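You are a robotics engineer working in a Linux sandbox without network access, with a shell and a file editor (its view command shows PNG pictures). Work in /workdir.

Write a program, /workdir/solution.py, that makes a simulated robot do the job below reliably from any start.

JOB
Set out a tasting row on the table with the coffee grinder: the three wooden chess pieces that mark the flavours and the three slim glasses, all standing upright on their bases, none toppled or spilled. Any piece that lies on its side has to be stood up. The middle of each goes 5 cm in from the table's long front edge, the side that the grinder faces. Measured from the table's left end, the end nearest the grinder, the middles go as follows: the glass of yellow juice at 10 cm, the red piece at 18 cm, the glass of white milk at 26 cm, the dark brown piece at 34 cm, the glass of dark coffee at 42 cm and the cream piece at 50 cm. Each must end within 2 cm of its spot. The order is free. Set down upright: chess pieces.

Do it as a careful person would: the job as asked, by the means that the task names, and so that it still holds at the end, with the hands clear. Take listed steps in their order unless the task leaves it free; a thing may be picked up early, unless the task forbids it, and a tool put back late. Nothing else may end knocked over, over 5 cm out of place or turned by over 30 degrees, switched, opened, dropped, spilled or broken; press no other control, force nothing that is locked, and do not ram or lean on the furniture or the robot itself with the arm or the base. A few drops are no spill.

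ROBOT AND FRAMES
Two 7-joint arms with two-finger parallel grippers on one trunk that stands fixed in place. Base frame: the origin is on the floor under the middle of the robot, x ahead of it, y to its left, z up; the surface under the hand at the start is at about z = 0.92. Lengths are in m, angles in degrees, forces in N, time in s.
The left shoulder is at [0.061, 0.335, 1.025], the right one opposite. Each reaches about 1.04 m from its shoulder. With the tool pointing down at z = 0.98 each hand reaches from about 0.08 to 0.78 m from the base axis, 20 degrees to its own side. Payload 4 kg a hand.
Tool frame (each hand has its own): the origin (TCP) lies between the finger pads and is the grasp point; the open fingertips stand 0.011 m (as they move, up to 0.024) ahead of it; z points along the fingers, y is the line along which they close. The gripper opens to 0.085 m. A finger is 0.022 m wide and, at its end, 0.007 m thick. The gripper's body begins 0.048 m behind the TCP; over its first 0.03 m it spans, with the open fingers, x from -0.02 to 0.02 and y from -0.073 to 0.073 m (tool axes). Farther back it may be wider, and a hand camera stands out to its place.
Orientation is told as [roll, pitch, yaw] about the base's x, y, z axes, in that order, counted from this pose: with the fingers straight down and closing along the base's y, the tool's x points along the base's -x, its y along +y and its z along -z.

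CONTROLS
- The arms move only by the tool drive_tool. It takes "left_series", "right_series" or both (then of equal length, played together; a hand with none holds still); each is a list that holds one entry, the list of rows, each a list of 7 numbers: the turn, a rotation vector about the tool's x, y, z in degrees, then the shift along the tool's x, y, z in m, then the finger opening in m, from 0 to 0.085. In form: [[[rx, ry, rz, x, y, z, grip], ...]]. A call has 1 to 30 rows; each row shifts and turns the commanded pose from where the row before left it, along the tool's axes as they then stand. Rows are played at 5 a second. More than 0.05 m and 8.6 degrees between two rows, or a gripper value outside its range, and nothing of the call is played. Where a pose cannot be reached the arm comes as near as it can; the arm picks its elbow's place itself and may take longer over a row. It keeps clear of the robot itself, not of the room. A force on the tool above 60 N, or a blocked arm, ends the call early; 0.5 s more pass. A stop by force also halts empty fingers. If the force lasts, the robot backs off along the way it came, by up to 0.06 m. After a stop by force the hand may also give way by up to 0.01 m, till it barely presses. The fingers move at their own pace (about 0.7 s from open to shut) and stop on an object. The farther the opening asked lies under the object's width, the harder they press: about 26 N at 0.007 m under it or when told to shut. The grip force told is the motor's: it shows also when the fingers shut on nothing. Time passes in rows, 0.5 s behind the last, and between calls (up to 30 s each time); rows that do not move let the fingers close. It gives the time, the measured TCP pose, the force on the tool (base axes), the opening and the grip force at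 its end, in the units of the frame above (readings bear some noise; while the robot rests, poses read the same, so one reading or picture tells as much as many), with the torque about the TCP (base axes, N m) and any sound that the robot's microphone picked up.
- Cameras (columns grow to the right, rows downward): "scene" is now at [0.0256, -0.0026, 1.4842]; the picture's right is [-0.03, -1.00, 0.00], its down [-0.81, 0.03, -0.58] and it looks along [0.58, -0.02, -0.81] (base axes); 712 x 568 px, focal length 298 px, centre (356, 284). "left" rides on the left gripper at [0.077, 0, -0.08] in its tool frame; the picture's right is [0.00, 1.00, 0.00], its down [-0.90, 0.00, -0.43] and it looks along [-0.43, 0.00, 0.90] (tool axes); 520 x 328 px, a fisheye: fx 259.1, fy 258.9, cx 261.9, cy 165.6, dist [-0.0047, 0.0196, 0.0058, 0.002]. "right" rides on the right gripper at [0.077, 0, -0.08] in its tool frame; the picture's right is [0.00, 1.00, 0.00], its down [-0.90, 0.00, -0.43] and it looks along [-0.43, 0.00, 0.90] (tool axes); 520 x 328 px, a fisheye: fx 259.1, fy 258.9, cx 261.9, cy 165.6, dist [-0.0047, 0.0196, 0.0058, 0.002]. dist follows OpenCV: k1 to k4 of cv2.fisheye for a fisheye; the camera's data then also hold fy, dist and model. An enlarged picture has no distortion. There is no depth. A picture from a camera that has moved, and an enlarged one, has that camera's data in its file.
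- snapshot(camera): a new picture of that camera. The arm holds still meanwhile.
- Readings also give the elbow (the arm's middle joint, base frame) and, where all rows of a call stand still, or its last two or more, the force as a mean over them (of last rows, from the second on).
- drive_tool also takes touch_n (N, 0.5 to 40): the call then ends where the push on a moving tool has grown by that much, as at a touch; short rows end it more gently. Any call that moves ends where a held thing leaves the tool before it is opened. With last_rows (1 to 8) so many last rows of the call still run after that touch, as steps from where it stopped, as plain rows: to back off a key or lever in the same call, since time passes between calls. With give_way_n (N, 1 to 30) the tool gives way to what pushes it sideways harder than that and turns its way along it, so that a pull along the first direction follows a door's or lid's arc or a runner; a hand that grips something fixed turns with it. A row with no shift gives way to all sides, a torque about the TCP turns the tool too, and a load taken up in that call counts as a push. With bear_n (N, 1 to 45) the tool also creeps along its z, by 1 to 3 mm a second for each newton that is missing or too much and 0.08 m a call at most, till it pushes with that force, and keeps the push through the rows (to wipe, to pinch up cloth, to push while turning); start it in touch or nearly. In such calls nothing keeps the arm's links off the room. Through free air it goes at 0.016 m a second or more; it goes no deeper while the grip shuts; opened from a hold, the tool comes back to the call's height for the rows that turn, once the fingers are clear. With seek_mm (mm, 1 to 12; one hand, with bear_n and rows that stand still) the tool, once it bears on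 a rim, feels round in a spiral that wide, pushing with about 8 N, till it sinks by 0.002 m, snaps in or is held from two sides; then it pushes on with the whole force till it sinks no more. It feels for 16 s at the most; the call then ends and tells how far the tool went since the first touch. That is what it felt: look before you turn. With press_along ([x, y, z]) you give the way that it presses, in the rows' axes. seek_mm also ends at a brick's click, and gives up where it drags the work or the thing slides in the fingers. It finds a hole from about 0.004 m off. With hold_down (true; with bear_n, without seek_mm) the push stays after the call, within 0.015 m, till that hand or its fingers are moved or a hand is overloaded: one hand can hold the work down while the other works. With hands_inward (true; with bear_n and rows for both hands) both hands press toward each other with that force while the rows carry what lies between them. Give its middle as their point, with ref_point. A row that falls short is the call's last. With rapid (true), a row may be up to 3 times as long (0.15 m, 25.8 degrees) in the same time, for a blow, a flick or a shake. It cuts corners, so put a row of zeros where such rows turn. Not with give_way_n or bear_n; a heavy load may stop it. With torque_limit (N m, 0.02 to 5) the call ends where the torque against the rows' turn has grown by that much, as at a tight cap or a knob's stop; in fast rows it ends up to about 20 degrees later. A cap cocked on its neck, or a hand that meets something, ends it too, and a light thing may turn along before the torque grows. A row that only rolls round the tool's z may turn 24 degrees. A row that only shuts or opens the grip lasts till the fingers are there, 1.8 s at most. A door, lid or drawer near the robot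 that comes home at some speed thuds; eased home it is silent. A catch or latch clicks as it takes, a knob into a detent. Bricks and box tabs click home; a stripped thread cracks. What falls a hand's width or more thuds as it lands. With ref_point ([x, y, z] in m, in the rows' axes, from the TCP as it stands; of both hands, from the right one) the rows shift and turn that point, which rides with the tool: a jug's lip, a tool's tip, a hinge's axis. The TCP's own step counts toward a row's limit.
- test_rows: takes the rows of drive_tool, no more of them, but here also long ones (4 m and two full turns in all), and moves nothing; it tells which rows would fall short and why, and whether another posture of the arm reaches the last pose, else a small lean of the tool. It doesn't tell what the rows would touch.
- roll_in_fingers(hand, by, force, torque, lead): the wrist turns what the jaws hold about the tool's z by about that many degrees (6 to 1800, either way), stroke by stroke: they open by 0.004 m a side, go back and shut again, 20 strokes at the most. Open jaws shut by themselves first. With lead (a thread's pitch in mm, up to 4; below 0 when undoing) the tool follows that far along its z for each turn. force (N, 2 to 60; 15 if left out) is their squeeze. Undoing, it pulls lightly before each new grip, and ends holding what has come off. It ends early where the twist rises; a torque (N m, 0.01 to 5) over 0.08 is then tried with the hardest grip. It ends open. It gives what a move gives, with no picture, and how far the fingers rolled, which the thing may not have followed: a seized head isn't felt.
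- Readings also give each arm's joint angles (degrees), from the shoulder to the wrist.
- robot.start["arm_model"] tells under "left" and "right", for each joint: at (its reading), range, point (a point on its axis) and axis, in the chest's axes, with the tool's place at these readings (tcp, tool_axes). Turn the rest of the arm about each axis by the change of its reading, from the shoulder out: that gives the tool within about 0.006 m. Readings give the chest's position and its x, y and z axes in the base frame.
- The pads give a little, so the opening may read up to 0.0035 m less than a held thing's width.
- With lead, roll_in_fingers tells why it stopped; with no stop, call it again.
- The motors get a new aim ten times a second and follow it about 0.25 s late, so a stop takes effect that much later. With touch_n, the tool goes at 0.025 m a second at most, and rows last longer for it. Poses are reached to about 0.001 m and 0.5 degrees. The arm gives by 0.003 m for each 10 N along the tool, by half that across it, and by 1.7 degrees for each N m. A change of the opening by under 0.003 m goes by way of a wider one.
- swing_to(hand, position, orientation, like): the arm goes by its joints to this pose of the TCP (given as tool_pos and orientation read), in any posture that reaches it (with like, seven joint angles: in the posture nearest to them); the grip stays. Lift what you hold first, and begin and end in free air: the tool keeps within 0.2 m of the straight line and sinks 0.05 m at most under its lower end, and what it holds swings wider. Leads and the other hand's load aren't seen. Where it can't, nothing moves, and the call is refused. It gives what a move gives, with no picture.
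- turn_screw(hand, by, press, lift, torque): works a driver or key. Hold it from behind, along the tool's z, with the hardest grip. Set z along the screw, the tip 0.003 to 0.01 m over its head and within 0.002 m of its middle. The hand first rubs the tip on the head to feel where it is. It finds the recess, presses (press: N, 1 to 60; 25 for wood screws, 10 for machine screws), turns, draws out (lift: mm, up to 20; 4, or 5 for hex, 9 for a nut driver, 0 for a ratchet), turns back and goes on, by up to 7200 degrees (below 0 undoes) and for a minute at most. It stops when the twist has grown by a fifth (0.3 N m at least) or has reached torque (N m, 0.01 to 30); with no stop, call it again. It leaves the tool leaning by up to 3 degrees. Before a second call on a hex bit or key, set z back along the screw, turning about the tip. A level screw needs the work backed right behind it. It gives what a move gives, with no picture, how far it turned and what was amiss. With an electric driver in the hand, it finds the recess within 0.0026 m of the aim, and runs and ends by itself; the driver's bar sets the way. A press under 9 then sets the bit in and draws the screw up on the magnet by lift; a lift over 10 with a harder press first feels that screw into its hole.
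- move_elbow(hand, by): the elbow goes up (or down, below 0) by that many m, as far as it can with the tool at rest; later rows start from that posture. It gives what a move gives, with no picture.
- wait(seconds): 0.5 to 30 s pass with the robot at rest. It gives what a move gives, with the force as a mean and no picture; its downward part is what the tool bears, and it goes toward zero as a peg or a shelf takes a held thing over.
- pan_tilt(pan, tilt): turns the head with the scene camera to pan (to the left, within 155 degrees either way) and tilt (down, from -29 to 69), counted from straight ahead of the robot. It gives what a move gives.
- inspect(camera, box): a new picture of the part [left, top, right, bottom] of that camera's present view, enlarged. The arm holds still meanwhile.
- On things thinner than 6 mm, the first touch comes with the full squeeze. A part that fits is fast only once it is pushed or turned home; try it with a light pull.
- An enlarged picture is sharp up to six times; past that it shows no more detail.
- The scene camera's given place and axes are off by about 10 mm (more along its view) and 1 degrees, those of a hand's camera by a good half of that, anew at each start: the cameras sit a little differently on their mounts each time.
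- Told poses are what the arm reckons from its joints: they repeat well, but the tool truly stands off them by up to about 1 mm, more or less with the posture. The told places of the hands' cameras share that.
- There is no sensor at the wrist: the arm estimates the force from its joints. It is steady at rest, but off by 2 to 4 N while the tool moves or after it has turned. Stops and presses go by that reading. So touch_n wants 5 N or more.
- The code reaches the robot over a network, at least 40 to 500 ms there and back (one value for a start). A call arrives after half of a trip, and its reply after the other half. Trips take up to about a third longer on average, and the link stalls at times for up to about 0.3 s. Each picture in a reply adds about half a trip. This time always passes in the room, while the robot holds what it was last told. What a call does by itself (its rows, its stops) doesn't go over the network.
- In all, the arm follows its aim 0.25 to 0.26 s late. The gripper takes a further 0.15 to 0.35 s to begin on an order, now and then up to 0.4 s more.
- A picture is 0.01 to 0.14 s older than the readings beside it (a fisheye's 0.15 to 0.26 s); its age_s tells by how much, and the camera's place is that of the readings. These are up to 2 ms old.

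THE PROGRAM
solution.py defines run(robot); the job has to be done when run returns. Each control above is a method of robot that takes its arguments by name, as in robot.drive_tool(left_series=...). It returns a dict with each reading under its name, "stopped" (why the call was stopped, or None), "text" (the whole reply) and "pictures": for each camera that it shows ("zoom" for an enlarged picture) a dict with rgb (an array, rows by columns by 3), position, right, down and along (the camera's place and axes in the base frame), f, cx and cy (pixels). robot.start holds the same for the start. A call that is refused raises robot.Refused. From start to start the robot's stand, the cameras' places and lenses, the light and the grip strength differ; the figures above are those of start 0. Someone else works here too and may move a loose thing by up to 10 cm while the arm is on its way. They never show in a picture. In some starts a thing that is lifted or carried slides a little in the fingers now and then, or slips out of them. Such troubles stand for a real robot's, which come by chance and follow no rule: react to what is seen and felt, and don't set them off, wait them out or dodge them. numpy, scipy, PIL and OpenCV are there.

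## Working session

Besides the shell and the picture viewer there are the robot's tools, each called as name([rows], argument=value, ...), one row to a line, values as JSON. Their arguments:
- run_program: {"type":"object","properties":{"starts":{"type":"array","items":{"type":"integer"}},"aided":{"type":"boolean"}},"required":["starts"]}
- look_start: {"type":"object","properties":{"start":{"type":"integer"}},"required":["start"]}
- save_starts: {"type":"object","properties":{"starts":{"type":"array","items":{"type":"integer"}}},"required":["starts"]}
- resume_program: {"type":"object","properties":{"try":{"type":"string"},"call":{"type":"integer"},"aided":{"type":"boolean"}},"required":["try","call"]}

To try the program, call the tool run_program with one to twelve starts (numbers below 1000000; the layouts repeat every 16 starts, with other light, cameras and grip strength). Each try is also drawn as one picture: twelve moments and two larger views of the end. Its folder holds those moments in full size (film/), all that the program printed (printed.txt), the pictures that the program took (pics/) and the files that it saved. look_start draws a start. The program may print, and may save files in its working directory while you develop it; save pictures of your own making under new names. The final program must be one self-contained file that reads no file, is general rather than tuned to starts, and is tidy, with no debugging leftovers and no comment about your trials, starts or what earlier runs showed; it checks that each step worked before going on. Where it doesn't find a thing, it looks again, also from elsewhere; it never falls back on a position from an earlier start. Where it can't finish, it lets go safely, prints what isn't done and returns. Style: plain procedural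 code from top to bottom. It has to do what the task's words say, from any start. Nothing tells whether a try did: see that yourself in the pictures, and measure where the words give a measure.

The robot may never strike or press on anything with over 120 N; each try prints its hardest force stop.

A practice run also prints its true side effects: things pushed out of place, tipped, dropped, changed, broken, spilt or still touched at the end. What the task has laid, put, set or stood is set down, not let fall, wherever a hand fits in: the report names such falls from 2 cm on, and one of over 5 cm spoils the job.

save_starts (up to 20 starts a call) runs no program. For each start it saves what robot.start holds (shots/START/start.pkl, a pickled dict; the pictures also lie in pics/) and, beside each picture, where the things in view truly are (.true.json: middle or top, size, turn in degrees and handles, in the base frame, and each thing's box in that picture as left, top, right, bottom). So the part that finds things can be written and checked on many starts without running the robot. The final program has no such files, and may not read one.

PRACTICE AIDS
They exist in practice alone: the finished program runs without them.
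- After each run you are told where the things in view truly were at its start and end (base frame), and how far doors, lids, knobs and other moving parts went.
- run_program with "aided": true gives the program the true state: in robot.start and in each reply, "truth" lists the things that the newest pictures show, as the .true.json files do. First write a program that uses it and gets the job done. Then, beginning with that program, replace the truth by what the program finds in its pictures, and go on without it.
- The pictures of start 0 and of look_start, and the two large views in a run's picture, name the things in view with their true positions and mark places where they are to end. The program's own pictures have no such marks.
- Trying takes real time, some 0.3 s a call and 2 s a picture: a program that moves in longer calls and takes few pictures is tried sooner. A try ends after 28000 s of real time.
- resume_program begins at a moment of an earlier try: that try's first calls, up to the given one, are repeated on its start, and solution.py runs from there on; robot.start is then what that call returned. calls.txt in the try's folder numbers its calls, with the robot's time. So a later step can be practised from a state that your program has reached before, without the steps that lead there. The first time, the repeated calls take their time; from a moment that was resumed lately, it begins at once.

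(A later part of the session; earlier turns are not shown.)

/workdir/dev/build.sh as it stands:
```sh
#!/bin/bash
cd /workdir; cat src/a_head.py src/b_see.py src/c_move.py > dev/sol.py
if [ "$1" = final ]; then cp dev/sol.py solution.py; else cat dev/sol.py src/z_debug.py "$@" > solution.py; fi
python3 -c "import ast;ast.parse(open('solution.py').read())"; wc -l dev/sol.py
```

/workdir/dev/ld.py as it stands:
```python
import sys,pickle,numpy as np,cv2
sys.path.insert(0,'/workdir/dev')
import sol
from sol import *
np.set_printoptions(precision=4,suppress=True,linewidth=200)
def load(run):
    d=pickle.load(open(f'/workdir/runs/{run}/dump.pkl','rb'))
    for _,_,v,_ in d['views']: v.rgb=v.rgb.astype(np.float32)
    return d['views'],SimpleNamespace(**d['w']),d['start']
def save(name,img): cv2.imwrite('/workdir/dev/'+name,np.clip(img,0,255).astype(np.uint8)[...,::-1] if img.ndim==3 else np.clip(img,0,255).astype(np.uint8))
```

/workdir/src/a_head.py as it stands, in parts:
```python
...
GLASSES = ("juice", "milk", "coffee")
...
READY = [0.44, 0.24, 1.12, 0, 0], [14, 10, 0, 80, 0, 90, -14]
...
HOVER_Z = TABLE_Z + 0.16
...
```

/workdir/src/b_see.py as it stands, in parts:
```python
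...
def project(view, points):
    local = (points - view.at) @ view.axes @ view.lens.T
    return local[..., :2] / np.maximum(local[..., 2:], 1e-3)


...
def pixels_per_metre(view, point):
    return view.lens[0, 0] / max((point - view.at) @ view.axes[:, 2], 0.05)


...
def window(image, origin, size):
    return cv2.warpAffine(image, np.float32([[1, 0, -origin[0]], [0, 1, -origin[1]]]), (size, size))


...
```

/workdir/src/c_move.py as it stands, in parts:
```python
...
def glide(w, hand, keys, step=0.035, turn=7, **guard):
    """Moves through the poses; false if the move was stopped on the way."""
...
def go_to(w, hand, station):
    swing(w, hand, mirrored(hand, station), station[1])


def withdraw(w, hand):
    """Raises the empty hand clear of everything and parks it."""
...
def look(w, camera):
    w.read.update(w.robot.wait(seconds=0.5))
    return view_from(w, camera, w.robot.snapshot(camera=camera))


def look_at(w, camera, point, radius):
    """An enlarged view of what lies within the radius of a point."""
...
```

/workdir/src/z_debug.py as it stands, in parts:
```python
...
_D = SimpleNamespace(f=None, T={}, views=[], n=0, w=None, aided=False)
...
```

View /workdir/dev/o.png

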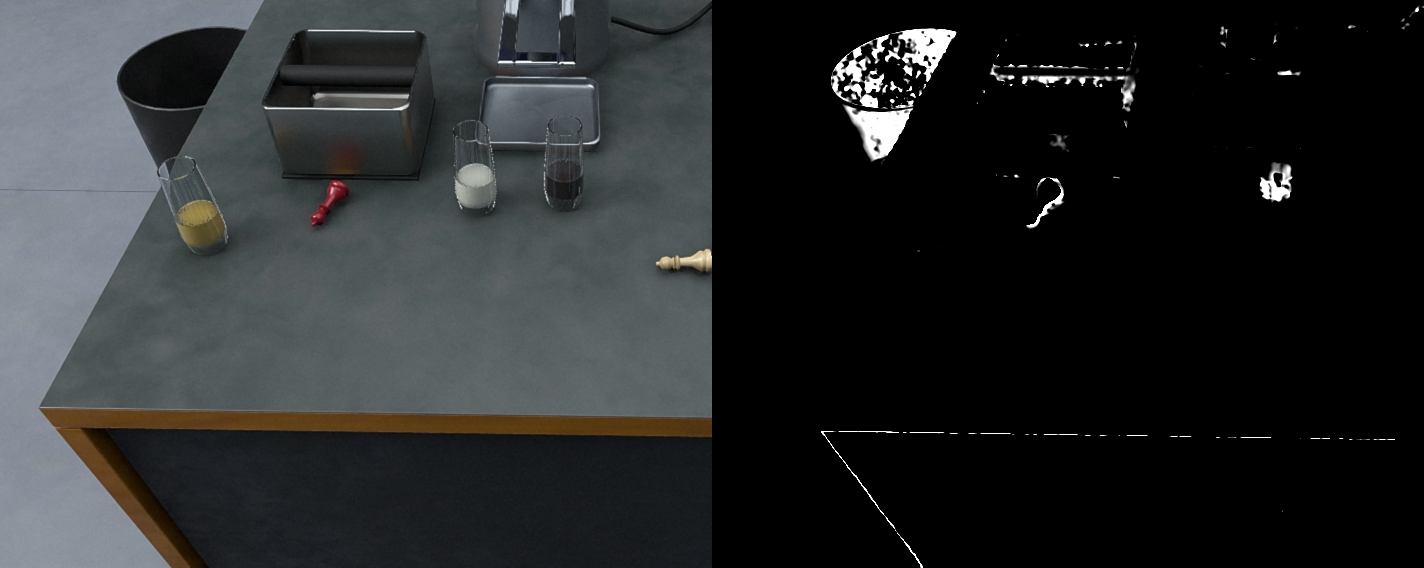

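```bash
cd /workdir && cat dev/per.py | head -40; ls runs; python3 - <<'E'
import pickle
d=pickle.load(open('runs/005_start8/log.pkl','rb'))
print(type(d), len(d))
if isinstance(d,dict): print(d.keys())
else:
    for e in d[:40]:
        print([type(x).__name__ if not isinstance(x,str) else x for x in e] if isinstance(e,(list,tuple)) else list(e.keys())[:5])
E
```

```text
import cv2, numpy as np, pickle
from scipy import ndimage
from scipy.optimize import minimize
from scipy.spatial.transform import Rotation as Rot
np.set_printoptions(precision=3,suppress=True,linewidth=200)
TZ=0.92; UP=np.array([0,0,1.])
def make_view(pic):
    rgb=pic['rgb']; f,cx,cy=pic['f'],pic['cx'],pic['cy']
    if 'dist' in pic:
        K=np.array([[f,0,cx],[0,pic['fy'],cy],[0,0,1]]); cx,cy=340.,210.
        rgb=cv2.fisheye.undistortImage(rgb,K,np.array(pic['dist'],float),Knew=np.array([[f,0,cx],[0,f,cy],[0,0,1]]),new_size=(680,420))
    return dict(rgb=rgb.astype(np.float32),K=np.array([[f,0,cx],[0,f,cy],[0,0,1]]),at=np.array(pic['position'],float),axes=np.column_stack([pic['right'],pic['down'],pic['along']]))
def project(v,P):
    d=(P-v['at'])@v['axes']@v['K'].T
    return d[...,:2]/np.maximum(d[...,2:],1e-3)
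def sample(im,uv): return ndimage.map_coordinates(im,[uv[...,1],uv[...,0]],order=1,mode='nearest')
def pad_edges(w,tip=0.011,L=0.0375,hw=0.011,th=0.007,e=0.0005):
    t=np.linspace(0.1,0.9,10)[:,None]; dark=[];light=[]
    r=tip-L
    for a,b,dn,ln in [((hw,w,r),(hw,w,tip),(-2*e,0,0),(0,e,0)),((-hw,w,tip),(hw,w,tip),(0,0,-e),(0,0,e)),((-hw,w,r),(-hw,w,tip),(0,e,0),(0,-e,0)),((hw,w,r),(hw,w+th,r),(0,0,-e),(0,0,e)),((hw,w+th,r),(hw,w+th,tip-0.012),(0,e,0),(0,-e,0))]:
        P=np.array(a)+t*(np.array(b)-a)
        for s in(1,-1): dark.append((P+dn)*[1,s,1]); light.append((P+ln)*[1,s,1])
    return np.vstack(dark),np.vstack(light)
def mount(views,pose,**kw):
    g=cv2.GaussianBlur(np.log(np.median([v['rgb'].mean(2) for v in views],0)+10),(0,0),0.8)
    p,R=pose; v=views[-1]; D,Lg=pad_edges(0.0853/2,**kw)
    def sc(s):
        s=np.atleast_2d(s)[:,None]
        return np.tanh(3*(sample(g,project(v,p+(Lg-s)@R.T))-sample(g,project(v,p+(D-s)@R.T)))).mean(1)
    a=np.arange(-0.016,0.0161,0.001); G=np.stack(np.meshgrid(a,a,a),-1).reshape(-1,3)
    s=G[np.argmax(sc(G))]; G=s+G/10; S=sc(G)
    return G[np.argmax(S)],S.max()
def truths(th):
    b=[t for t in th if t['name']=='chess bishop']; g=[t for t in th if t['name']=='aroma glass']; q=[t for t in th if t['name']=='chess queen']
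    out={}
    for n,t in zip(['red','dark','cream','juice','milk','coffee'],q+b+g):
        e=np.radians(90-t['tilt']);hd=np.radians(t['yaw']-90); a=np.array([np.cos(e)*np.cos(hd),np.cos(e)*np.sin(hd),np.sin(e)])
        out[n]=(np.array(t['centre'])-a*t['size'][2]/2,a)
    return out
if __name__=='__main__':
002_start0
003_start0
004_start1
004_start2
004_start3
004_start4
004_start5
004_start6
005_start10
005_start11
005_start16
005_start7
005_start8
005_start9
006_start5
007_start5
008_start7
<class 'list'> 17
['tag', 'pic', 'pose', 'truth', 'C']
['tag', 'pic', 'pose', 'truth', 'C']
['tag', 'pic', 'pose', 'truth', 'C']
['tag', 'pic', 'pose', 'truth', 'C']
['tag', 'pic', 'pose', 'truth', 'C']
['tag', 'pic', 'pose', 'truth', 'C']
['tag', 'pic', 'pose', 'truth', 'C']
['tag', 'pic', 'pose', 'truth', 'C']
['tag', 'pic', 'pose', 'truth', 'C']
['tag', 'pic', 'pose', 'truth', 'C']
['tag', 'pic', 'pose', 'truth', 'C']
['tag', 'pic', 'pose', 'truth', 'C']
['tag', 'pic', 'pose', 'truth', 'C']
['tag', 'pic', 'pose', 'truth', 'C']
['tag', 'pic', 'pose', 'truth', 'C']
['tag', 'pic', 'pose', 'truth', 'C']
['tag', 'pic', 'pose', 'truth', 'C']
```

```bash
cd /workdir && cat > dev/x_collect.py <<'E'

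def set_out_row(w):
    for hand,names in(('left',['juice','red','milk']),('right',['coffee','cream','dark'])):
        go_to(w,hand,READY)
        for n in names:
            c=np.array(_D.T[n]['centre']); c[2]=0.95 if n in GLASSES else c[2]
            glide(w,hand,[np.r_[c[0]-0.045,c[1],HOVER_Z,0,15]])
            look(w,hand); look_at(w,hand,c,0.07)
        withdraw(w,hand)
def stereo_points(views): return np.array([[0.7,0,0.95]])
E
dev/build.sh dev/x_collect.py
```

```text
1128 dev/sol.py
```

run_program(starts=[20,21,22,23,24,25,26,27,28,29,30,31], aided=true)

```text
start 20: the program ran to its end; ended at 162 s after 107 calls; force stops 0; side effects: none; picture: runs/009_start20/film.png
truly, at the start (base frame, m): chess queen middle [0.627, 0.242, 0.928], turned -110.0 degrees; machine table top [0.53, 0.0, 0.92], turned -90.0 degrees; chess bishop middle [0.558, -0.416, 0.931], turned 2.0 degrees; chess bishop middle [0.556, -0.116, 0.928], turned -180.0 degrees; aroma glass middle [0.58, 0.35, 0.969], turned -90.0 degrees; aroma glass middle [0.64, 0.09, 0.969], turned -90.0 degrees; aroma glass middle [0.65, 0.0, 0.969], turned -90.0 degrees; black-handled portafilter middle [0.5, -0.21, 0.941], turned -90.0 degrees; tamping mat middle [0.51, -0.27, 0.923], turned -90.0 degrees; wood-handled portafilter middle [0.5, -0.325, 0.941], turned -90.0 degrees; grinder power switch middle [0.775, 0.03, 1.208], turned to 50.0 degrees (shut 0.0, open 50.0); grind key middle [0.797, 0.03, 1.155], slid to -0.0 (shut 0.0, open 0.002)
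truly, at the end (base frame, m): chess queen middle [0.627, 0.242, 0.928], turned -110.0 degrees; machine table top [0.53, 0.0, 0.92], turned -90.0 degrees; chess bishop middle [0.558, -0.416, 0.931], turned 2.0 degrees; chess bishop middle [0.556, -0.116, 0.928], turned -180.0 degrees; aroma glass middle [0.58, 0.35, 0.969], turned -90.0 degrees; aroma glass middle [0.64, 0.09, 0.969], turned -90.0 degrees; aroma glass middle [0.65, 0.0, 0.969], turned -90.0 degrees; wood-handled portafilter middle [0.5, -0.325, 0.941], turned -90.0 degrees; tamping mat middle [0.51, -0.27, 0.923], turned -90.0 degrees; black-handled portafilter middle [0.5, -0.21, 0.941], turned -90.0 degrees
truly, parts that move: grinder power switch turns from 0 (shut) to 50 (open) degrees: 50 at the start, 50 to 50 on the way, 50 at the end; grind key slides from 0 (shut) to 2 (open) mm: -0 at the start, -0 to -0 on the way, -0 at the end; espresso machine power switch turns from 0 (shut) to 50 (open) degrees: 50 at the start, 50 to 50 on the way, 50 at the end
Not done: the red piece, the cream piece, the dark piece, the glass of juice, the glass of milk, the glass of coffee

start 21: the program ran to its end; ended at 176 s after 107 calls; force stops 0; side effects: none; picture: runs/009_start21/film.png
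truly, at the start (base frame, m): chess queen middle [0.677, 0.242, 0.928], turned -110.0 degrees; machine table top [0.58, 0.0, 0.92], turned -90.0 degrees; chess bishop middle [0.608, -0.416, 0.931], turned 2.0 degrees; chess bishop middle [0.606, -0.116, 0.928], turned -180.0 degrees; aroma glass middle [0.63, 0.35, 0.969], turned -90.0 degrees; aroma glass middle [0.69, 0.09, 0.969], turned -90.0 degrees; aroma glass middle [0.7, 0.0, 0.969], turned -90.0 degrees; black-handled portafilter middle [0.55, -0.21, 0.941], turned -90.0 degrees; tamping mat middle [0.56, -0.27, 0.923], turned -90.0 degrees; wood-handled portafilter middle [0.55, -0.325, 0.941], turned -90.0 degrees
truly, at the end (base frame, m): chess queen middle [0.677, 0.242, 0.928], turned -110.0 degrees; machine table top [0.58, 0.0, 0.92], turned -90.0 degrees; chess bishop middle [0.608, -0.416, 0.931], turned 2.0 degrees; chess bishop middle [0.606, -0.116, 0.928], turned -180.0 degrees; aroma glass middle [0.63, 0.35, 0.969], turned -90.0 degrees; aroma glass middle [0.69, 0.09, 0.969], turned -90.0 degrees; aroma glass middle [0.7, 0.0, 0.969], turned -90.0 degrees; espresso machine power switch middle [0.547, -0.56, 1.281], turned to 50.0 degrees (shut 0.0, open 50.0); wood-handled portafilter middle [0.55, -0.325, 0.941], turned -90.0 degrees; tamping mat middle [0.56, -0.27, 0.923], turned -90.0 degrees
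truly, parts that move: espresso machine power switch turns from 0 (shut) to 50 (open) degrees: 50 at the start, 50 to 50 on the way, 50 at the end; grind key slides from 0 (shut) to 2 (open) mm: -0 at the start, -0 to -0 on the way, -0 at the end; grinder power switch turns from 0 (shut) to 50 (open) degrees: 50 at the start, 50 to 50 on the way, 50 at the end
Not done: the red piece, the cream piece, the dark piece, the glass of juice, the glass of milk, the glass of coffee

start 22: the program ran to its end; ended at 173 s after 107 calls; force stops 0; side effects: none; picture: runs/009_start22/film.png
truly, at the start (base frame, m): chess queen middle [0.627, 0.292, 0.928], turned -110.0 degrees; machine table top [0.53, 0.05, 0.92], turned -90.0 degrees; chess bishop middle [0.558, -0.366, 0.931], turned 2.0 degrees; chess bishop middle [0.556, -0.066, 0.928], turned -180.0 degrees; aroma glass middle [0.58, 0.4, 0.969], turned -90.0 degrees; aroma glass middle [0.64, 0.14, 0.969], turned -90.0 degrees; aroma glass middle [0.65, 0.05, 0.969], turned -90.0 degrees; black-handled portafilter middle [0.5, -0.16, 0.941], turned -90.0 degrees; tamping mat middle [0.51, -0.22, 0.923], turned -90.0 degrees; wood-handled portafilter middle [0.5, -0.275, 0.941], turned -90.0 degrees; grinder power switch middle [0.776, 0.08, 1.208], turned to 50.0 degrees (shut 0.0, open 50.0); grind key middle [0.797, 0.08, 1.155], slid to -0.0 (shut 0.0, open 0.002); grinder catch tray middle [0.792, 0.08, 0.927], turned -90.0 degrees; knock box middle [0.75, 0.28, 0.967], turned -90.0 degrees; coffee tamper middle [0.69, -0.37, 0.962], turned -90.0 degrees
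truly, at the end (base frame, m): chess queen middle [0.627, 0.292, 0.928], turned -110.0 degrees; machine table top [0.53, 0.05, 0.92], turned -90.0 degrees; chess bishop middle [0.558, -0.366, 0.931], turned 2.0 degrees; chess bishop middle [0.556, -0.066, 0.928], turned -180.0 degrees; aroma glass middle [0.58, 0.4, 0.969], turned -90.0 degrees; aroma glass middle [0.64, 0.14, 0.969], turned -90.0 degrees; aroma glass middle [0.65, 0.05, 0.969], turned -90.0 degrees; espresso machine power switch middle [0.497, -0.51, 1.281], turned to 50.0 degrees (shut 0.0, open 50.0); wood-handled portafilter middle [0.5, -0.275, 0.941], turned -90.0 degrees; tamping mat middle [0.51, -0.22, 0.923], turned -90.0 degrees
truly, parts that move: grinder power switch turns from 0 (shut) to 50 (open) degrees: 50 at the start, 50 to 50 on the way, 50 at the end; grind key slides from 0 (shut) to 2 (open) mm: -0 at the start, -0 to -0 on the way, -0 at the end; espresso machine power switch turns from 0 (shut) to 50 (open) degrees: 50 at the start, 50 to 50 on the way, 50 at the end
Not done: the red piece, the cream piece, the dark piece, the glass of juice, the glass of milk, the glass of coffee

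start 23: the program ran to its end; ended at 185 s after 107 calls; force stops 0; side effects: none; picture: runs/009_start23/film.png
truly, at the start (base frame, m): chess queen middle [0.627, 0.242, 0.928], turned -110.0 degrees; machine table top [0.53, 0.0, 0.92], turned -90.0 degrees; chess bishop middle [0.558, -0.416, 0.931], turned 2.0 degrees; chess bishop middle [0.556, -0.116, 0.928], turned -180.0 degrees; aroma glass middle [0.58, 0.35, 0.969], turned -90.0 degrees; aroma glass middle [0.64, 0.09, 0.969], turned -90.0 degrees; aroma glass middle [0.65, 0.0, 0.969], turned -90.0 degrees; black-handled portafilter middle [0.5, -0.21, 0.941], turned -90.0 degrees; tamping mat middle [0.51, -0.27, 0.923], turned -90.0 degrees; wood-handled portafilter middle [0.5, -0.325, 0.941], turned -90.0 degrees; grinder power switch middle [0.775, 0.03, 1.208], turned to 50.0 degrees (shut 0.0, open 50.0); grind key middle [0.797, 0.03, 1.155], slid to -0.0 (shut 0.0, open 0.002); knock box middle [0.75, 0.23, 0.967], turned -90.0 degrees
truly, at the end (base frame, m): chess queen middle [0.627, 0.242, 0.928], turned -110.0 degrees; machine table top [0.53, 0.0, 0.92], turned -90.0 degrees; chess bishop middle [0.558, -0.416, 0.931], turned 2.0 degrees; chess bishop middle [0.556, -0.116, 0.928], turned -180.0 degrees; aroma glass middle [0.58, 0.35, 0.969], turned -90.0 degrees; aroma glass middle [0.64, 0.09, 0.969], turned -90.0 degrees; aroma glass middle [0.65, 0.0, 0.969], turned -90.0 degrees; espresso machine power switch middle [0.497, -0.56, 1.281], turned to 50.0 degrees (shut 0.0, open 50.0); wood-handled portafilter middle [0.5, -0.325, 0.941], turned -90.0 degrees; tamping mat middle [0.51, -0.27, 0.923], turned -90.0 degrees; black-handled portafilter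 middle [0.5, -0.21, 0.941], turned -90.0 degrees
truly, parts that move: grinder power switch turns from 0 (shut) to 50 (open) degrees: 50 at the start, 50 to 50 on the way, 50 at the end; grind key slides from 0 (shut) to 2 (open) mm: -0 at the start, -0 to -0 on the way, -0 at the end; espresso machine power switch turns from 0 (shut) to 50 (open) degrees: 50 at the start, 50 to 50 on the way, 50 at the end
Not done: the red piece, the cream piece, the dark piece, the glass of juice, the glass of milk, the glass of coffee

start 24: the program ran to its end; ended at 184 s after 107 calls; force stops 0; side effects: none; picture: runs/009_start24/film.png
truly, at the start (base frame, m): chess queen middle [0.677, 0.242, 0.928], turned -110.0 degrees; machine table top [0.58, 0.0, 0.92], turned -90.0 degrees; chess bishop middle [0.608, -0.416, 0.931], turned 2.0 degrees; chess bishop middle [0.606, -0.116, 0.928], turned -180.0 degrees; aroma glass middle [0.63, 0.35, 0.969], turned -90.0 degrees; aroma glass middle [0.69, 0.09, 0.969], turned -90.0 degrees; aroma glass middle [0.7, 0.0, 0.969], turned -90.0 degrees; black-handled portafilter middle [0.55, -0.21, 0.941], turned -90.0 degrees; tamping mat middle [0.56, -0.27, 0.923], turned -90.0 degrees; wood-handled portafilter middle [0.55, -0.325, 0.941], turned -90.0 degrees
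truly, at the end (base frame, m): chess queen middle [0.677, 0.242, 0.928], turned -110.0 degrees; machine table top [0.58, 0.0, 0.92], turned -90.0 degrees; chess bishop middle [0.608, -0.416, 0.931], turned 2.0 degrees; chess bishop middle [0.606, -0.116, 0.928], turned -180.0 degrees; aroma glass middle [0.63, 0.35, 0.969], turned -90.0 degrees; aroma glass middle [0.69, 0.09, 0.969], turned -90.0 degrees; aroma glass middle [0.7, 0.0, 0.969], turned -90.0 degrees; espresso machine power switch middle [0.547, -0.56, 1.281], turned to 50.0 degrees (shut 0.0, open 50.0); wood-handled portafilter middle [0.55, -0.325, 0.941], turned -90.0 degrees
truly, parts that move: espresso machine power switch turns from 0 (shut) to 50 (open) degrees: 50 at the start, 50 to 50 on the way, 50 at the end; grind key slides from 0 (shut) to 2 (open) mm: -0 at the start, -0 to -0 on the way, -0 at the end; grinder power switch turns from 0 (shut) to 50 (open) degrees: 50 at the start, 50 to 50 on the way, 50 at the end
Not done: the red piece, the cream piece, the dark piece, the glass of juice, the glass of milk, the glass of coffee

start 25: the program ran to its end; ended at 163 s after 107 calls; force stops 0; side effects: none; picture: runs/009_start25/film.png
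truly, at the start (base frame, m): chess queen middle [0.627, 0.242, 0.928], turned -110.0 degrees; machine table top [0.53, 0.0, 0.92], turned -90.0 degrees; chess bishop middle [0.558, -0.416, 0.931], turned 2.0 degrees; chess bishop middle [0.556, -0.116, 0.928], turned -180.0 degrees; aroma glass middle [0.58, 0.35, 0.969], turned -90.0 degrees; aroma glass middle [0.64, 0.09, 0.969], turned -90.0 degrees; aroma glass middle [0.65, 0.0, 0.969], turned -90.0 degrees; black-handled portafilter middle [0.5, -0.21, 0.941], turned -90.0 degrees; tamping mat middle [0.51, -0.27, 0.923], turned -90.0 degrees; wood-handled portafilter middle [0.5, -0.325, 0.941], turned -90.0 degrees; grinder power switch middle [0.775, 0.03, 1.208], turned to 50.0 degrees (shut 0.0, open 50.0); grind key middle [0.797, 0.03, 1.155], slid to -0.0 (shut 0.0, open 0.002)
truly, at the end (base frame, m): chess queen middle [0.627, 0.242, 0.928], turned -110.0 degrees; machine table top [0.53, 0.0, 0.92], turned -90.0 degrees; chess bishop middle [0.558, -0.416, 0.931], turned 2.0 degrees; chess bishop middle [0.556, -0.116, 0.928], turned -180.0 degrees; aroma glass middle [0.58, 0.35, 0.969], turned -90.0 degrees; aroma glass middle [0.64, 0.09, 0.969], turned -90.0 degrees; aroma glass middle [0.65, 0.0, 0.969], turned -90.0 degrees; wood-handled portafilter middle [0.5, -0.325, 0.941], turned -90.0 degrees; tamping mat middle [0.51, -0.27, 0.923], turned -90.0 degrees; black-handled portafilter middle [0.5, -0.21, 0.941], turned -90.0 degrees
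truly, parts that move: grinder power switch turns from 0 (shut) to 50 (open) degrees: 50 at the start, 50 to 50 on the way, 50 at the end; grind key slides from 0 (shut) to 2 (open) mm: -0 at the start, -0 to -0 on the way, -0 at the end
Not done: the red piece, the cream piece, the dark piece, the glass of juice, the glass of milk, the glass of coffee

start 26: the program ran to its end; ended at 158 s after 107 calls; force stops 0; side effects: none; picture: runs/009_start26/film.png
truly, at the start (base frame, m): chess queen middle [0.677, 0.242, 0.928], turned -110.0 degrees; machine table top [0.58, 0.0, 0.92], turned -90.0 degrees; chess bishop middle [0.608, -0.416, 0.931], turned 2.0 degrees; chess bishop middle [0.606, -0.116, 0.928], turned -180.0 degrees; aroma glass middle [0.63, 0.35, 0.969], turned -90.0 degrees; aroma glass middle [0.69, 0.09, 0.969], turned -90.0 degrees; aroma glass middle [0.7, 0.0, 0.969], turned -90.0 degrees; black-handled portafilter middle [0.55, -0.21, 0.941], turned -90.0 degrees; tamping mat middle [0.56, -0.27, 0.923], turned -90.0 degrees; wood-handled portafilter middle [0.55, -0.325, 0.941], turned -90.0 degrees
truly, at the end (base frame, m): chess queen middle [0.677, 0.242, 0.928], turned -110.0 degrees; machine table top [0.58, 0.0, 0.92], turned -90.0 degrees; chess bishop middle [0.608, -0.416, 0.931], turned 2.0 degrees; chess bishop middle [0.606, -0.116, 0.928], turned -180.0 degrees; aroma glass middle [0.63, 0.35, 0.969], turned -90.0 degrees; aroma glass middle [0.69, 0.09, 0.969], turned -90.0 degrees; aroma glass middle [0.7, 0.0, 0.969], turned -90.0 degrees; wood-handled portafilter middle [0.55, -0.325, 0.941], turned -90.0 degrees
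truly, parts that move: grinder power switch turns from 0 (shut) to 50 (open) degrees: 50 at the start, 50 to 50 on the way, 50 at the end; grind key slides from 0 (shut) to 2 (open) mm: -0 at the start, -0 to -0 on the way, -0 at the end
Not done: the red piece, the cream piece, the dark piece, the glass of juice, the glass of milk, the glass of coffee

start 27: the program ran to its end; ended at 170 s after 107 calls; force stops 0; side effects: none; picture: runs/009_start27/film.png
truly, at the start (base frame, m): chess queen middle [0.627, 0.242, 0.928], turned -110.0 degrees; machine table top [0.53, 0.0, 0.92], turned -90.0 degrees; chess bishop middle [0.558, -0.416, 0.931], turned 2.0 degrees; chess bishop middle [0.556, -0.116, 0.928], turned -180.0 degrees; aroma glass middle [0.58, 0.35, 0.969], turned -90.0 degrees; aroma glass middle [0.64, 0.09, 0.969], turned -90.0 degrees; aroma glass middle [0.65, 0.0, 0.969], turned -90.0 degrees; black-handled portafilter middle [0.5, -0.21, 0.941], turned -90.0 degrees; tamping mat middle [0.51, -0.27, 0.923], turned -90.0 degrees; wood-handled portafilter middle [0.5, -0.325, 0.941], turned -90.0 degrees
truly, at the end (base frame, m): chess queen middle [0.627, 0.242, 0.928], turned -110.0 degrees; machine table top [0.53, 0.0, 0.92], turned -90.0 degrees; chess bishop middle [0.558, -0.416, 0.931], turned 2.0 degrees; chess bishop middle [0.556, -0.116, 0.928], turned -180.0 degrees; aroma glass middle [0.58, 0.35, 0.969], turned -90.0 degrees; aroma glass middle [0.64, 0.09, 0.969], turned -90.0 degrees; aroma glass middle [0.65, 0.0, 0.969], turned -90.0 degrees; espresso machine power switch middle [0.497, -0.56, 1.281], turned to 50.0 degrees (shut 0.0, open 50.0); wood-handled portafilter middle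 [0.5, -0.325, 0.941], turned -90.0 degrees; tamping mat middle [0.51, -0.27, 0.923], turned -90.0 degrees; black-handled portafilter middle [0.5, -0.21, 0.941], turned -90.0 degrees
truly, parts that move: espresso machine power switch turns from 0 (shut) to 50 (open) degrees: 50 at the start, 50 to 50 on the way, 50 at the end; grind key slides from 0 (shut) to 2 (open) mm: -0 at the start, -0 to -0 on the way, -0 at the end; grinder power switch turns from 0 (shut) to 50 (open) degrees: 50 at the start, 50 to 50 on the way, 50 at the end
Not done: the red piece, the cream piece, the dark piece, the glass of juice, the glass of milk, the glass of coffee

start 28: the program ran to its end; ended at 167 s after 107 calls; force stops 0; side effects: none; picture: runs/009_start28/film.png
truly, at the start (base frame, m): chess queen middle [0.677, 0.242, 0.928], turned -110.0 degrees; machine table top [0.58, 0.0, 0.92], turned -90.0 degrees; chess bishop middle [0.608, -0.416, 0.931], turned 2.0 degrees; chess bishop middle [0.606, -0.116, 0.928], turned -180.0 degrees; aroma glass middle [0.63, 0.35, 0.969], turned -90.0 degrees; aroma glass middle [0.69, 0.09, 0.969], turned -90.0 degrees; aroma glass middle [0.7, 0.0, 0.969], turned -90.0 degrees; black-handled portafilter middle [0.55, -0.21, 0.941], turned -90.0 degrees; tamping mat middle [0.56, -0.27, 0.923], turned -90.0 degrees; wood-handled portafilter middle [0.55, -0.325, 0.941], turned -90.0 degrees
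truly, at the end (base frame, m): chess queen middle [0.677, 0.242, 0.928], turned -110.0 degrees; machine table top [0.58, 0.0, 0.92], turned -90.0 degrees; chess bishop middle [0.608, -0.416, 0.931], turned 2.0 degrees; chess bishop middle [0.606, -0.116, 0.928], turned -180.0 degrees; aroma glass middle [0.63, 0.35, 0.969], turned -90.0 degrees; aroma glass middle [0.69, 0.09, 0.969], turned -90.0 degrees; aroma glass middle [0.7, 0.0, 0.969], turned -90.0 degrees; wood-handled portafilter middle [0.55, -0.325, 0.941], turned -90.0 degrees
truly, parts that move: espresso machine power switch turns from 0 (shut) to 50 (open) degrees: 50 at the start, 50 to 50 on the way, 50 at the end; grinder power switch turns from 0 (shut) to 50 (open) degrees: 50 at the start, 50 to 50 on the way, 50 at the end; grind key slides from 0 (shut) to 2 (open) mm: -0 at the start, -0 to -0 on the way, -0 at the end
Not done: the red piece, the cream piece, the dark piece, the glass of juice, the glass of milk, the glass of coffee

start 29: the program ran to its end; ended at 160 s after 107 calls; force stops 0; side effects: none; picture: runs/009_start29/film.png
truly, at the start (base frame, m): chess queen middle [0.677, 0.242, 0.928], turned -110.0 degrees; machine table top [0.58, 0.0, 0.92], turned -90.0 degrees; chess bishop middle [0.608, -0.416, 0.931], turned 2.0 degrees; chess bishop middle [0.606, -0.116, 0.928], turned -180.0 degrees; aroma glass middle [0.63, 0.35, 0.969], turned -90.0 degrees; aroma glass middle [0.69, 0.09, 0.969], turned -90.0 degrees; aroma glass middle [0.7, 0.0, 0.969], turned -90.0 degrees; black-handled portafilter middle [0.55, -0.21, 0.941], turned -90.0 degrees; tamping mat middle [0.56, -0.27, 0.923], turned -90.0 degrees; wood-handled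 portafilter middle [0.55, -0.325, 0.941], turned -90.0 degrees
truly, at the end (base frame, m): chess queen middle [0.677, 0.242, 0.928], turned -110.0 degrees; machine table top [0.58, 0.0, 0.92], turned -90.0 degrees; chess bishop middle [0.608, -0.416, 0.931], turned 2.0 degrees; chess bishop middle [0.606, -0.116, 0.928], turned -180.0 degrees; aroma glass middle [0.63, 0.35, 0.969], turned -90.0 degrees; aroma glass middle [0.69, 0.09, 0.969], turned -90.0 degrees; aroma glass middle [0.7, 0.0, 0.969], turned -90.0 degrees; espresso machine power switch middle [0.547, -0.56, 1.281], turned to 50.0 degrees (shut 0.0, open 50.0); wood-handled portafilter middle [0.55, -0.325, 0.941], turned -90.0 degrees
truly, parts that move: espresso machine power switch turns from 0 (shut) to 50 (open) degrees: 50 at the start, 50 to 50 on the way, 50 at the end; grind key slides from 0 (shut) to 2 (open) mm: -0 at the start, -0 to -0 on the way, -0 at the end; grinder power switch turns from 0 (shut) to 50 (open) degrees: 50 at the start, 50 to 50 on the way, 50 at the end
Not done: the red piece, the cream piece, the dark piece, the glass of juice, the glass of milk, the glass of coffee

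start 30: the program ran to its end; ended at 198 s after 107 calls; force stops 0; side effects: none; picture: runs/009_start30/film.png
truly, at the start (base frame, m): chess queen middle [0.677, 0.242, 0.928], turned -110.0 degrees; machine table top [0.58, 0.0, 0.92], turned -90.0 degrees; chess bishop middle [0.608, -0.416, 0.931], turned 2.0 degrees; chess bishop middle [0.606, -0.116, 0.928], turned -180.0 degrees; aroma glass middle [0.63, 0.35, 0.969], turned -90.0 degrees; aroma glass middle [0.69, 0.09, 0.969], turned -90.0 degrees; aroma glass middle [0.7, 0.0, 0.969], turned -90.0 degrees; black-handled portafilter middle [0.55, -0.21, 0.941], turned -90.0 degrees; tamping mat middle [0.56, -0.27, 0.923], turned -90.0 degrees; wood-handled portafilter middle [0.55, -0.325, 0.941], turned -90.0 degrees
truly, at the end (base frame, m): chess queen middle [0.677, 0.242, 0.928], turned -110.0 degrees; machine table top [0.58, 0.0, 0.92], turned -90.0 degrees; chess bishop middle [0.608, -0.416, 0.931], turned 2.0 degrees; chess bishop middle [0.606, -0.116, 0.928], turned -180.0 degrees; aroma glass middle [0.63, 0.35, 0.969], turned -90.0 degrees; aroma glass middle [0.69, 0.09, 0.969], turned -90.0 degrees; aroma glass middle [0.7, 0.0, 0.969], turned -90.0 degrees; wood-handled portafilter middle [0.55, -0.325, 0.941], turned -90.0 degrees
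truly, parts that move: grinder power switch turns from 0 (shut) to 50 (open) degrees: 50 at the start, 50 to 50 on the way, 50 at the end; grind key slides from 0 (shut) to 2 (open) mm: -0 at the start, -0 to -0 on the way, -0 at the end
Not done: the red piece, the cream piece, the dark piece, the glass of juice, the glass of milk, the glass of coffee

start 31: the program ran to its end; ended at 164 s after 107 calls; force stops 0; side effects: none; picture: runs/009_start31/film.png
truly, at the start (base frame, m): chess queen middle [0.677, 0.242, 0.928], turned -110.0 degrees; machine table top [0.58, 0.0, 0.92], turned -90.0 degrees; chess bishop middle [0.608, -0.416, 0.931], turned 2.0 degrees; chess bishop middle [0.606, -0.116, 0.928], turned -180.0 degrees; aroma glass middle [0.63, 0.35, 0.969], turned -90.0 degrees; aroma glass middle [0.69, 0.09, 0.969], turned -90.0 degrees; aroma glass middle [0.7, 0.0, 0.969], turned -90.0 degrees; black-handled portafilter middle [0.55, -0.21, 0.941], turned -90.0 degrees; tamping mat middle [0.56, -0.27, 0.923], turned -90.0 degrees; wood-handled portafilter middle [0.55, -0.325, 0.941], turned -90.0 degrees
truly, at the end (base frame, m): chess queen middle [0.677, 0.242, 0.928], turned -110.0 degrees; machine table top [0.58, 0.0, 0.92], turned -90.0 degrees; chess bishop middle [0.608, -0.416, 0.931], turned 2.0 degrees; chess bishop middle [0.606, -0.116, 0.928], turned -180.0 degrees; aroma glass middle [0.63, 0.35, 0.969], turned -90.0 degrees; aroma glass middle [0.69, 0.09, 0.969], turned -90.0 degrees; aroma glass middle [0.7, 0.0, 0.969], turned -90.0 degrees; espresso machine power switch middle [0.547, -0.56, 1.281], turned to 50.0 degrees (shut 0.0, open 50.0); wood-handled portafilter middle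 [0.55, -0.325, 0.941], turned -90.0 degrees
truly, parts that move: espresso machine power switch turns from 0 (shut) to 50 (open) degrees: 50 at the start, 50 to 50 on the way, 50 at the end; grind key slides from 0 (shut) to 2 (open) mm: -0 at the start, -0 to -0 on the way, -0 at the end; grinder power switch turns from 0 (shut) to 50 (open) degrees: 50 at the start, 50 to 50 on the way, 50 at the end
Not done: the red piece, the cream piece, the dark piece, the glass of juice, the glass of milk, the glass of coffee
```

```bash
cd /workdir && nproc; for s in $(seq 20 31); do echo == $s; grep -E 'TABLE' runs/009_start$s/log.txt | tr '\n' ' ' | sed 's/np.float64//g;s/array//g'; echo; grep 'fit' runs/009_start$s/log.txt | sed -n '7,18p' | sed -E 's/ +fit ([a-z]+) 1 ([0-9.]+) .*err (\[.*\]).*/\1 \2 \3/' | tr -s ' ' | paste -sd' ' | fold -w 400; done
```

```text
2
== 20
TABLE (([0.3894, 0.4176, 0.92  ]), (0.75)) TABLE (([0.3904, 0.4276, 0.92  ]), (0.0)) 
red 0.87 [0.4 1.5 0.5] cream 0.78 [-0. 1.9 0.5] dark 0.85 [ 1.2 1.7 -2.5] juice 0.67 [-5.4 0.1] milk 0.76 [-3.7 1. ] coffee 0.65 [ 91.3 465.2] red 0.86 [3.8 5. 0.5] cream 0.81 [-0.4 2.4 0.5] dark 0.73 [ 0.7 1.7 -2.5] juice 0.90 [-2. 2.2] milk 0.85 [-2.8 2.3] coffee 0.65 [ 74.6 440.6]
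== 21
TABLE (([0.4396, 0.4157, 0.92  ]), (-0.75)) TABLE (([0.4416, 0.4257, 0.92  ]), (-0.25)) 
red 0.87 [ 1. -0.6 0.5] cream 0.74 [-1.2 -0. 0.5] dark 0.78 [-0.7 1.3 -2.5] juice 0.74 [-4.3 -1.9] milk 0.82 [-2.2 1.1] coffee 0.73 [-3.2 -0.2] red 0.87 [3. 1.7 0.5] cream 0.83 [-1. 1.6 0.5] dark 0.67 [-0.5 -1.1 -2.5] juice 0.91 [-2.3 -1.4] milk 0.82 [-4.2 0.1] coffee 0.64 [-8.8 1.1]
== 22
TABLE (([0.3937, 0.4613, 0.92  ]), (1.5)) TABLE (([0.3907, 0.4753, 0.92  ]), (0.0)) 
red 0.88 [1.8 1.3 0.5] cream 0.77 [0.2 2.1 0.5] dark 0.78 [ 0.6 1.7 -2.5] juice 0.63 [-4.9 -0.1] milk 0.78 [-1.3 3.2] coffee 0.65 [-0.8 2.1] red 0.87 [2.5 4. 0.5] cream 0.83 [0. 3.8 0.5] dark 0.70 [ 1.9 -0.1 -2.5] juice 0.92 [-3.5 -0. ] milk 0.85 [-2.9 2.3] coffee 0.54 [ 71.9 427.7]
== 23
TABLE (([0.3909, 0.4361, 0.92  ]), (-0.25)) TABLE (([0.3919, 0.4281, 0.92  ]), (-0.25)) 
red 0.87 [1.3 0.1 0.5] cream 0.76 [-0.4 0. 0.5] dark 0.49 [142.2 660. -2.5] juice 0.73 [-4.6 -0. ] milk 0.73 [-3.6 -0.4] coffee 0.58 [ 94.9 487.3] red 0.86 [2.7 2.6 0.5] cream 0.81 [-2.4 0.1 0.5] dark 0.57 [168.5 668.1 -2.5] juice 0.89 [-1. 0.6] milk 0.86 [-3.7 -0.5] coffee 0.58 [ 74.2 441.2]
== 24
TABLE (([0.4428, 0.3999, 0.92  ]), (-0.25)) TABLE (([0.4398, 0.4239, 0.92  ]), (0.0)) 
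red 0.87 [0.3 0.8 0.5] cream 0.76 [ 0.5 -0.3 0.5] dark 0.85 [ 0.2 0.4 -2.5] juice 0.84 [-4.5 -1.4] milk 0.84 [-3.7 2.4] coffee 0.51 [ 88.4 458.1] red 0.87 [5.6 3.5 0.5] cream 0.82 [-0.4 2.1 0.5] dark 0.75 [ 0.3 0.5 -2.5] juice 0.91 [-1.1 0.4] milk 0.83 [-1.4 1.6] coffee 0.64 [ 56.5 443.4]
== 25
TABLE (([0.3867, 0.4193, 0.92  ]), (1.25)) TABLE (([0.3897, 0.4273, 0.92  ]), (0.0)) 
red 0.86 [-0.4 0.1 0.5] cream 0.76 [0. 0.1 0.5] dark 0.81 [ 0.4 1.5 -2.5] juice 0.84 [-5.2 -0.8] milk 0.74 [-4.8 0.3] coffee 0.62 [ 29.9 450.5] red 0.87 [-1.2 3.2 0.5] cream 0.83 [-1.3 2.1 0.5] dark 0.77 [ 1.3 0.3 -2.5] juice 0.91 [-5.8 0.5] milk 0.86 [-5.7 1. ] coffee 0.66 [ 66.3 434.4]
== 26
TABLE (([0.4293, 0.4281, 0.92  ]), (0.75)) TABLE (([0.4403, 0.4281, 0.92  ]), (0.0)) 
red 0.86 [1. 2.2 0.5] cream 0.77 [-0. 1.2 0.5] dark 0.82 [ 1.4 0.7 -2.5] juice 0.87 [-4.3 0.5] milk 0.80 [-3.8 1.1] coffee 0.61 [ 82.3 483.2] red 0.86 [4.3 5.4 0.5] cream 0.80 [-0.5 1.7 0.5] dark 0.73 [ 1. 0.6 -2.5] juice 0.91 [-2.1 3.1] milk 0.86 [-2. 2.1] coffee 0.62 [ 63. 446.1]
== 27
TABLE (([0.4089, 0.428 , 0.92  ]), (-0.25)) TABLE (([0.3889, 0.426 , 0.92  ]), (0.0)) 
red 0.87 [-0.8 -0.6 0.5] cream 0.76 [0.9 0.2 0.5] dark 0.79 [ 0.7 2.1 -2.5] juice 0.77 [-5.8 -0.7] milk 0.75 [-5.4 -1.5] coffee 0.56 [ 67.2 449. ] red 0.86 [0.3 3.1 0.5] cream 0.81 [-1.5 0.7 0.5] dark 0.73 [ 0.8 1.7 -2.5] juice 0.91 [-5.1 0.5] milk 0.86 [-5.5 -0.3] coffee 0.66 [ 66.4 442.2]
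== 28
TABLE (([0.437, 0.422, 0.92 ]), (0.0)) TABLE (([0.44 , 0.426, 0.92 ]), (0.0)) 
red 0.87 [0.9 0.6 0.5] cream 0.78 [0.5 0.4 0.5] dark 0.81 [ 1.3 0.1 -2.5] juice 0.73 [-4.4 -0.4] milk 0.69 [-3.8 0.1] coffee 0.58 [ 55.5 465.9] red 0.87 [1.8 3.2 0.5] cream 0.82 [-0.2 1.3 0.5] dark 0.78 [ 1.9 -0.7 -2.5] juice 0.91 [-4.5 -0.3] milk 0.81 [-4.2 1.1] coffee 0.66 [ 56.3 440.5]
== 29
TABLE (([0.4491, 0.4534, 0.92  ]), (-1.25)) TABLE (([0.4401, 0.4274, 0.92  ]), (0.0)) 
red 0.86 [ 0.4 -0.6 0.5] cream 0.76 [0.3 0.2 0.5] dark 0.82 [ 0.9 0.4 -2.5] juice 0.77 [-5. 0.4] milk 0.70 [-3.9 0.3] coffee 0.78 [-5.7 1.3] red 0.86 [1.9 2.9 0.5] cream 0.81 [-0.3 -1.2 0.5] dark 0.62 [ 2.4 0.3 -2.5] juice 0.89 [-3.4 0.5] milk 0.85 [-4.1 -0.6] coffee 0.60 [-7.6 0.2]
== 30
TABLE (([0.4686, 0.4251, 0.92  ]), (-1.0)) TABLE (([0.4406, 0.4251, 0.92  ]), (0.0)) 
red 0.88 [1.4 0.7 0.5] cream 0.77 [0.2 0.1 0.5] dark 0.82 [ 0.6 1.1 -2.5] juice 0.62 [-4.4 0.2] milk 0.73 [-2.9 -0.1] coffee 0.57 [-3.2 1.5] red 0.87 [2.1 2.3 0.5] cream 0.82 [ 0.3 -0.9 0.5] dark 0.68 [ 1.2 0.7 -2.5] juice 0.90 [-2.4 -0.3] milk 0.83 [-5. -0.1] coffee 0.61 [-4.4 1.8]
== 31
TABLE (([0.4292, 0.4321, 0.92  ]), (0.75)) TABLE (([0.4402, 0.4281, 0.92  ]), (0.0)) 
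red 0.87 [0.5 0.6 0.5] cream 0.80 [0.3 0.1 0.5] dark 0.79 [ 0.8 0.4 -2.5] juice 0.88 [-4.6 0. ] milk 0.70 [-3.6 1.2] coffee 0.58 [ 80.8 479.2] red 0.87 [4.5 5.2 0.5] cream 0.80 [-0.2 0.3 0.5] dark 0.72 [ 0.4 0.4 -2.5] juice 0.90 [-1.5 3. ] milk 0.86 [-2. 1.9] coffee 0.62 [ 62.1 448.1]
```

```bash
cd /workdir && cat > dev/a2.py <<'E'
from ld import *
rows=[]
for s in range(20,32):
    V,w,st=load(f'009_start{s}')
    T=V[0][3]; c=np.array(T['coffee']['centre'])
    row=[]
    for i in (21,22,9,10,11,19,29,30):
        v=V[i][2]; sc=pixels_per_metre(v,c); n=int(0.12*sc)
        p=window(v.rgb,np.round(project(v,c))-n//2,n)
        row.append(cv2.resize(p/v.white*130,(120,120),interpolation=cv2.INTER_AREA))
    rows.append(np.vstack(row))
save('o.png',np.hstack(rows))
E
python3 dev/a2.py
```

```text
(no output)
```

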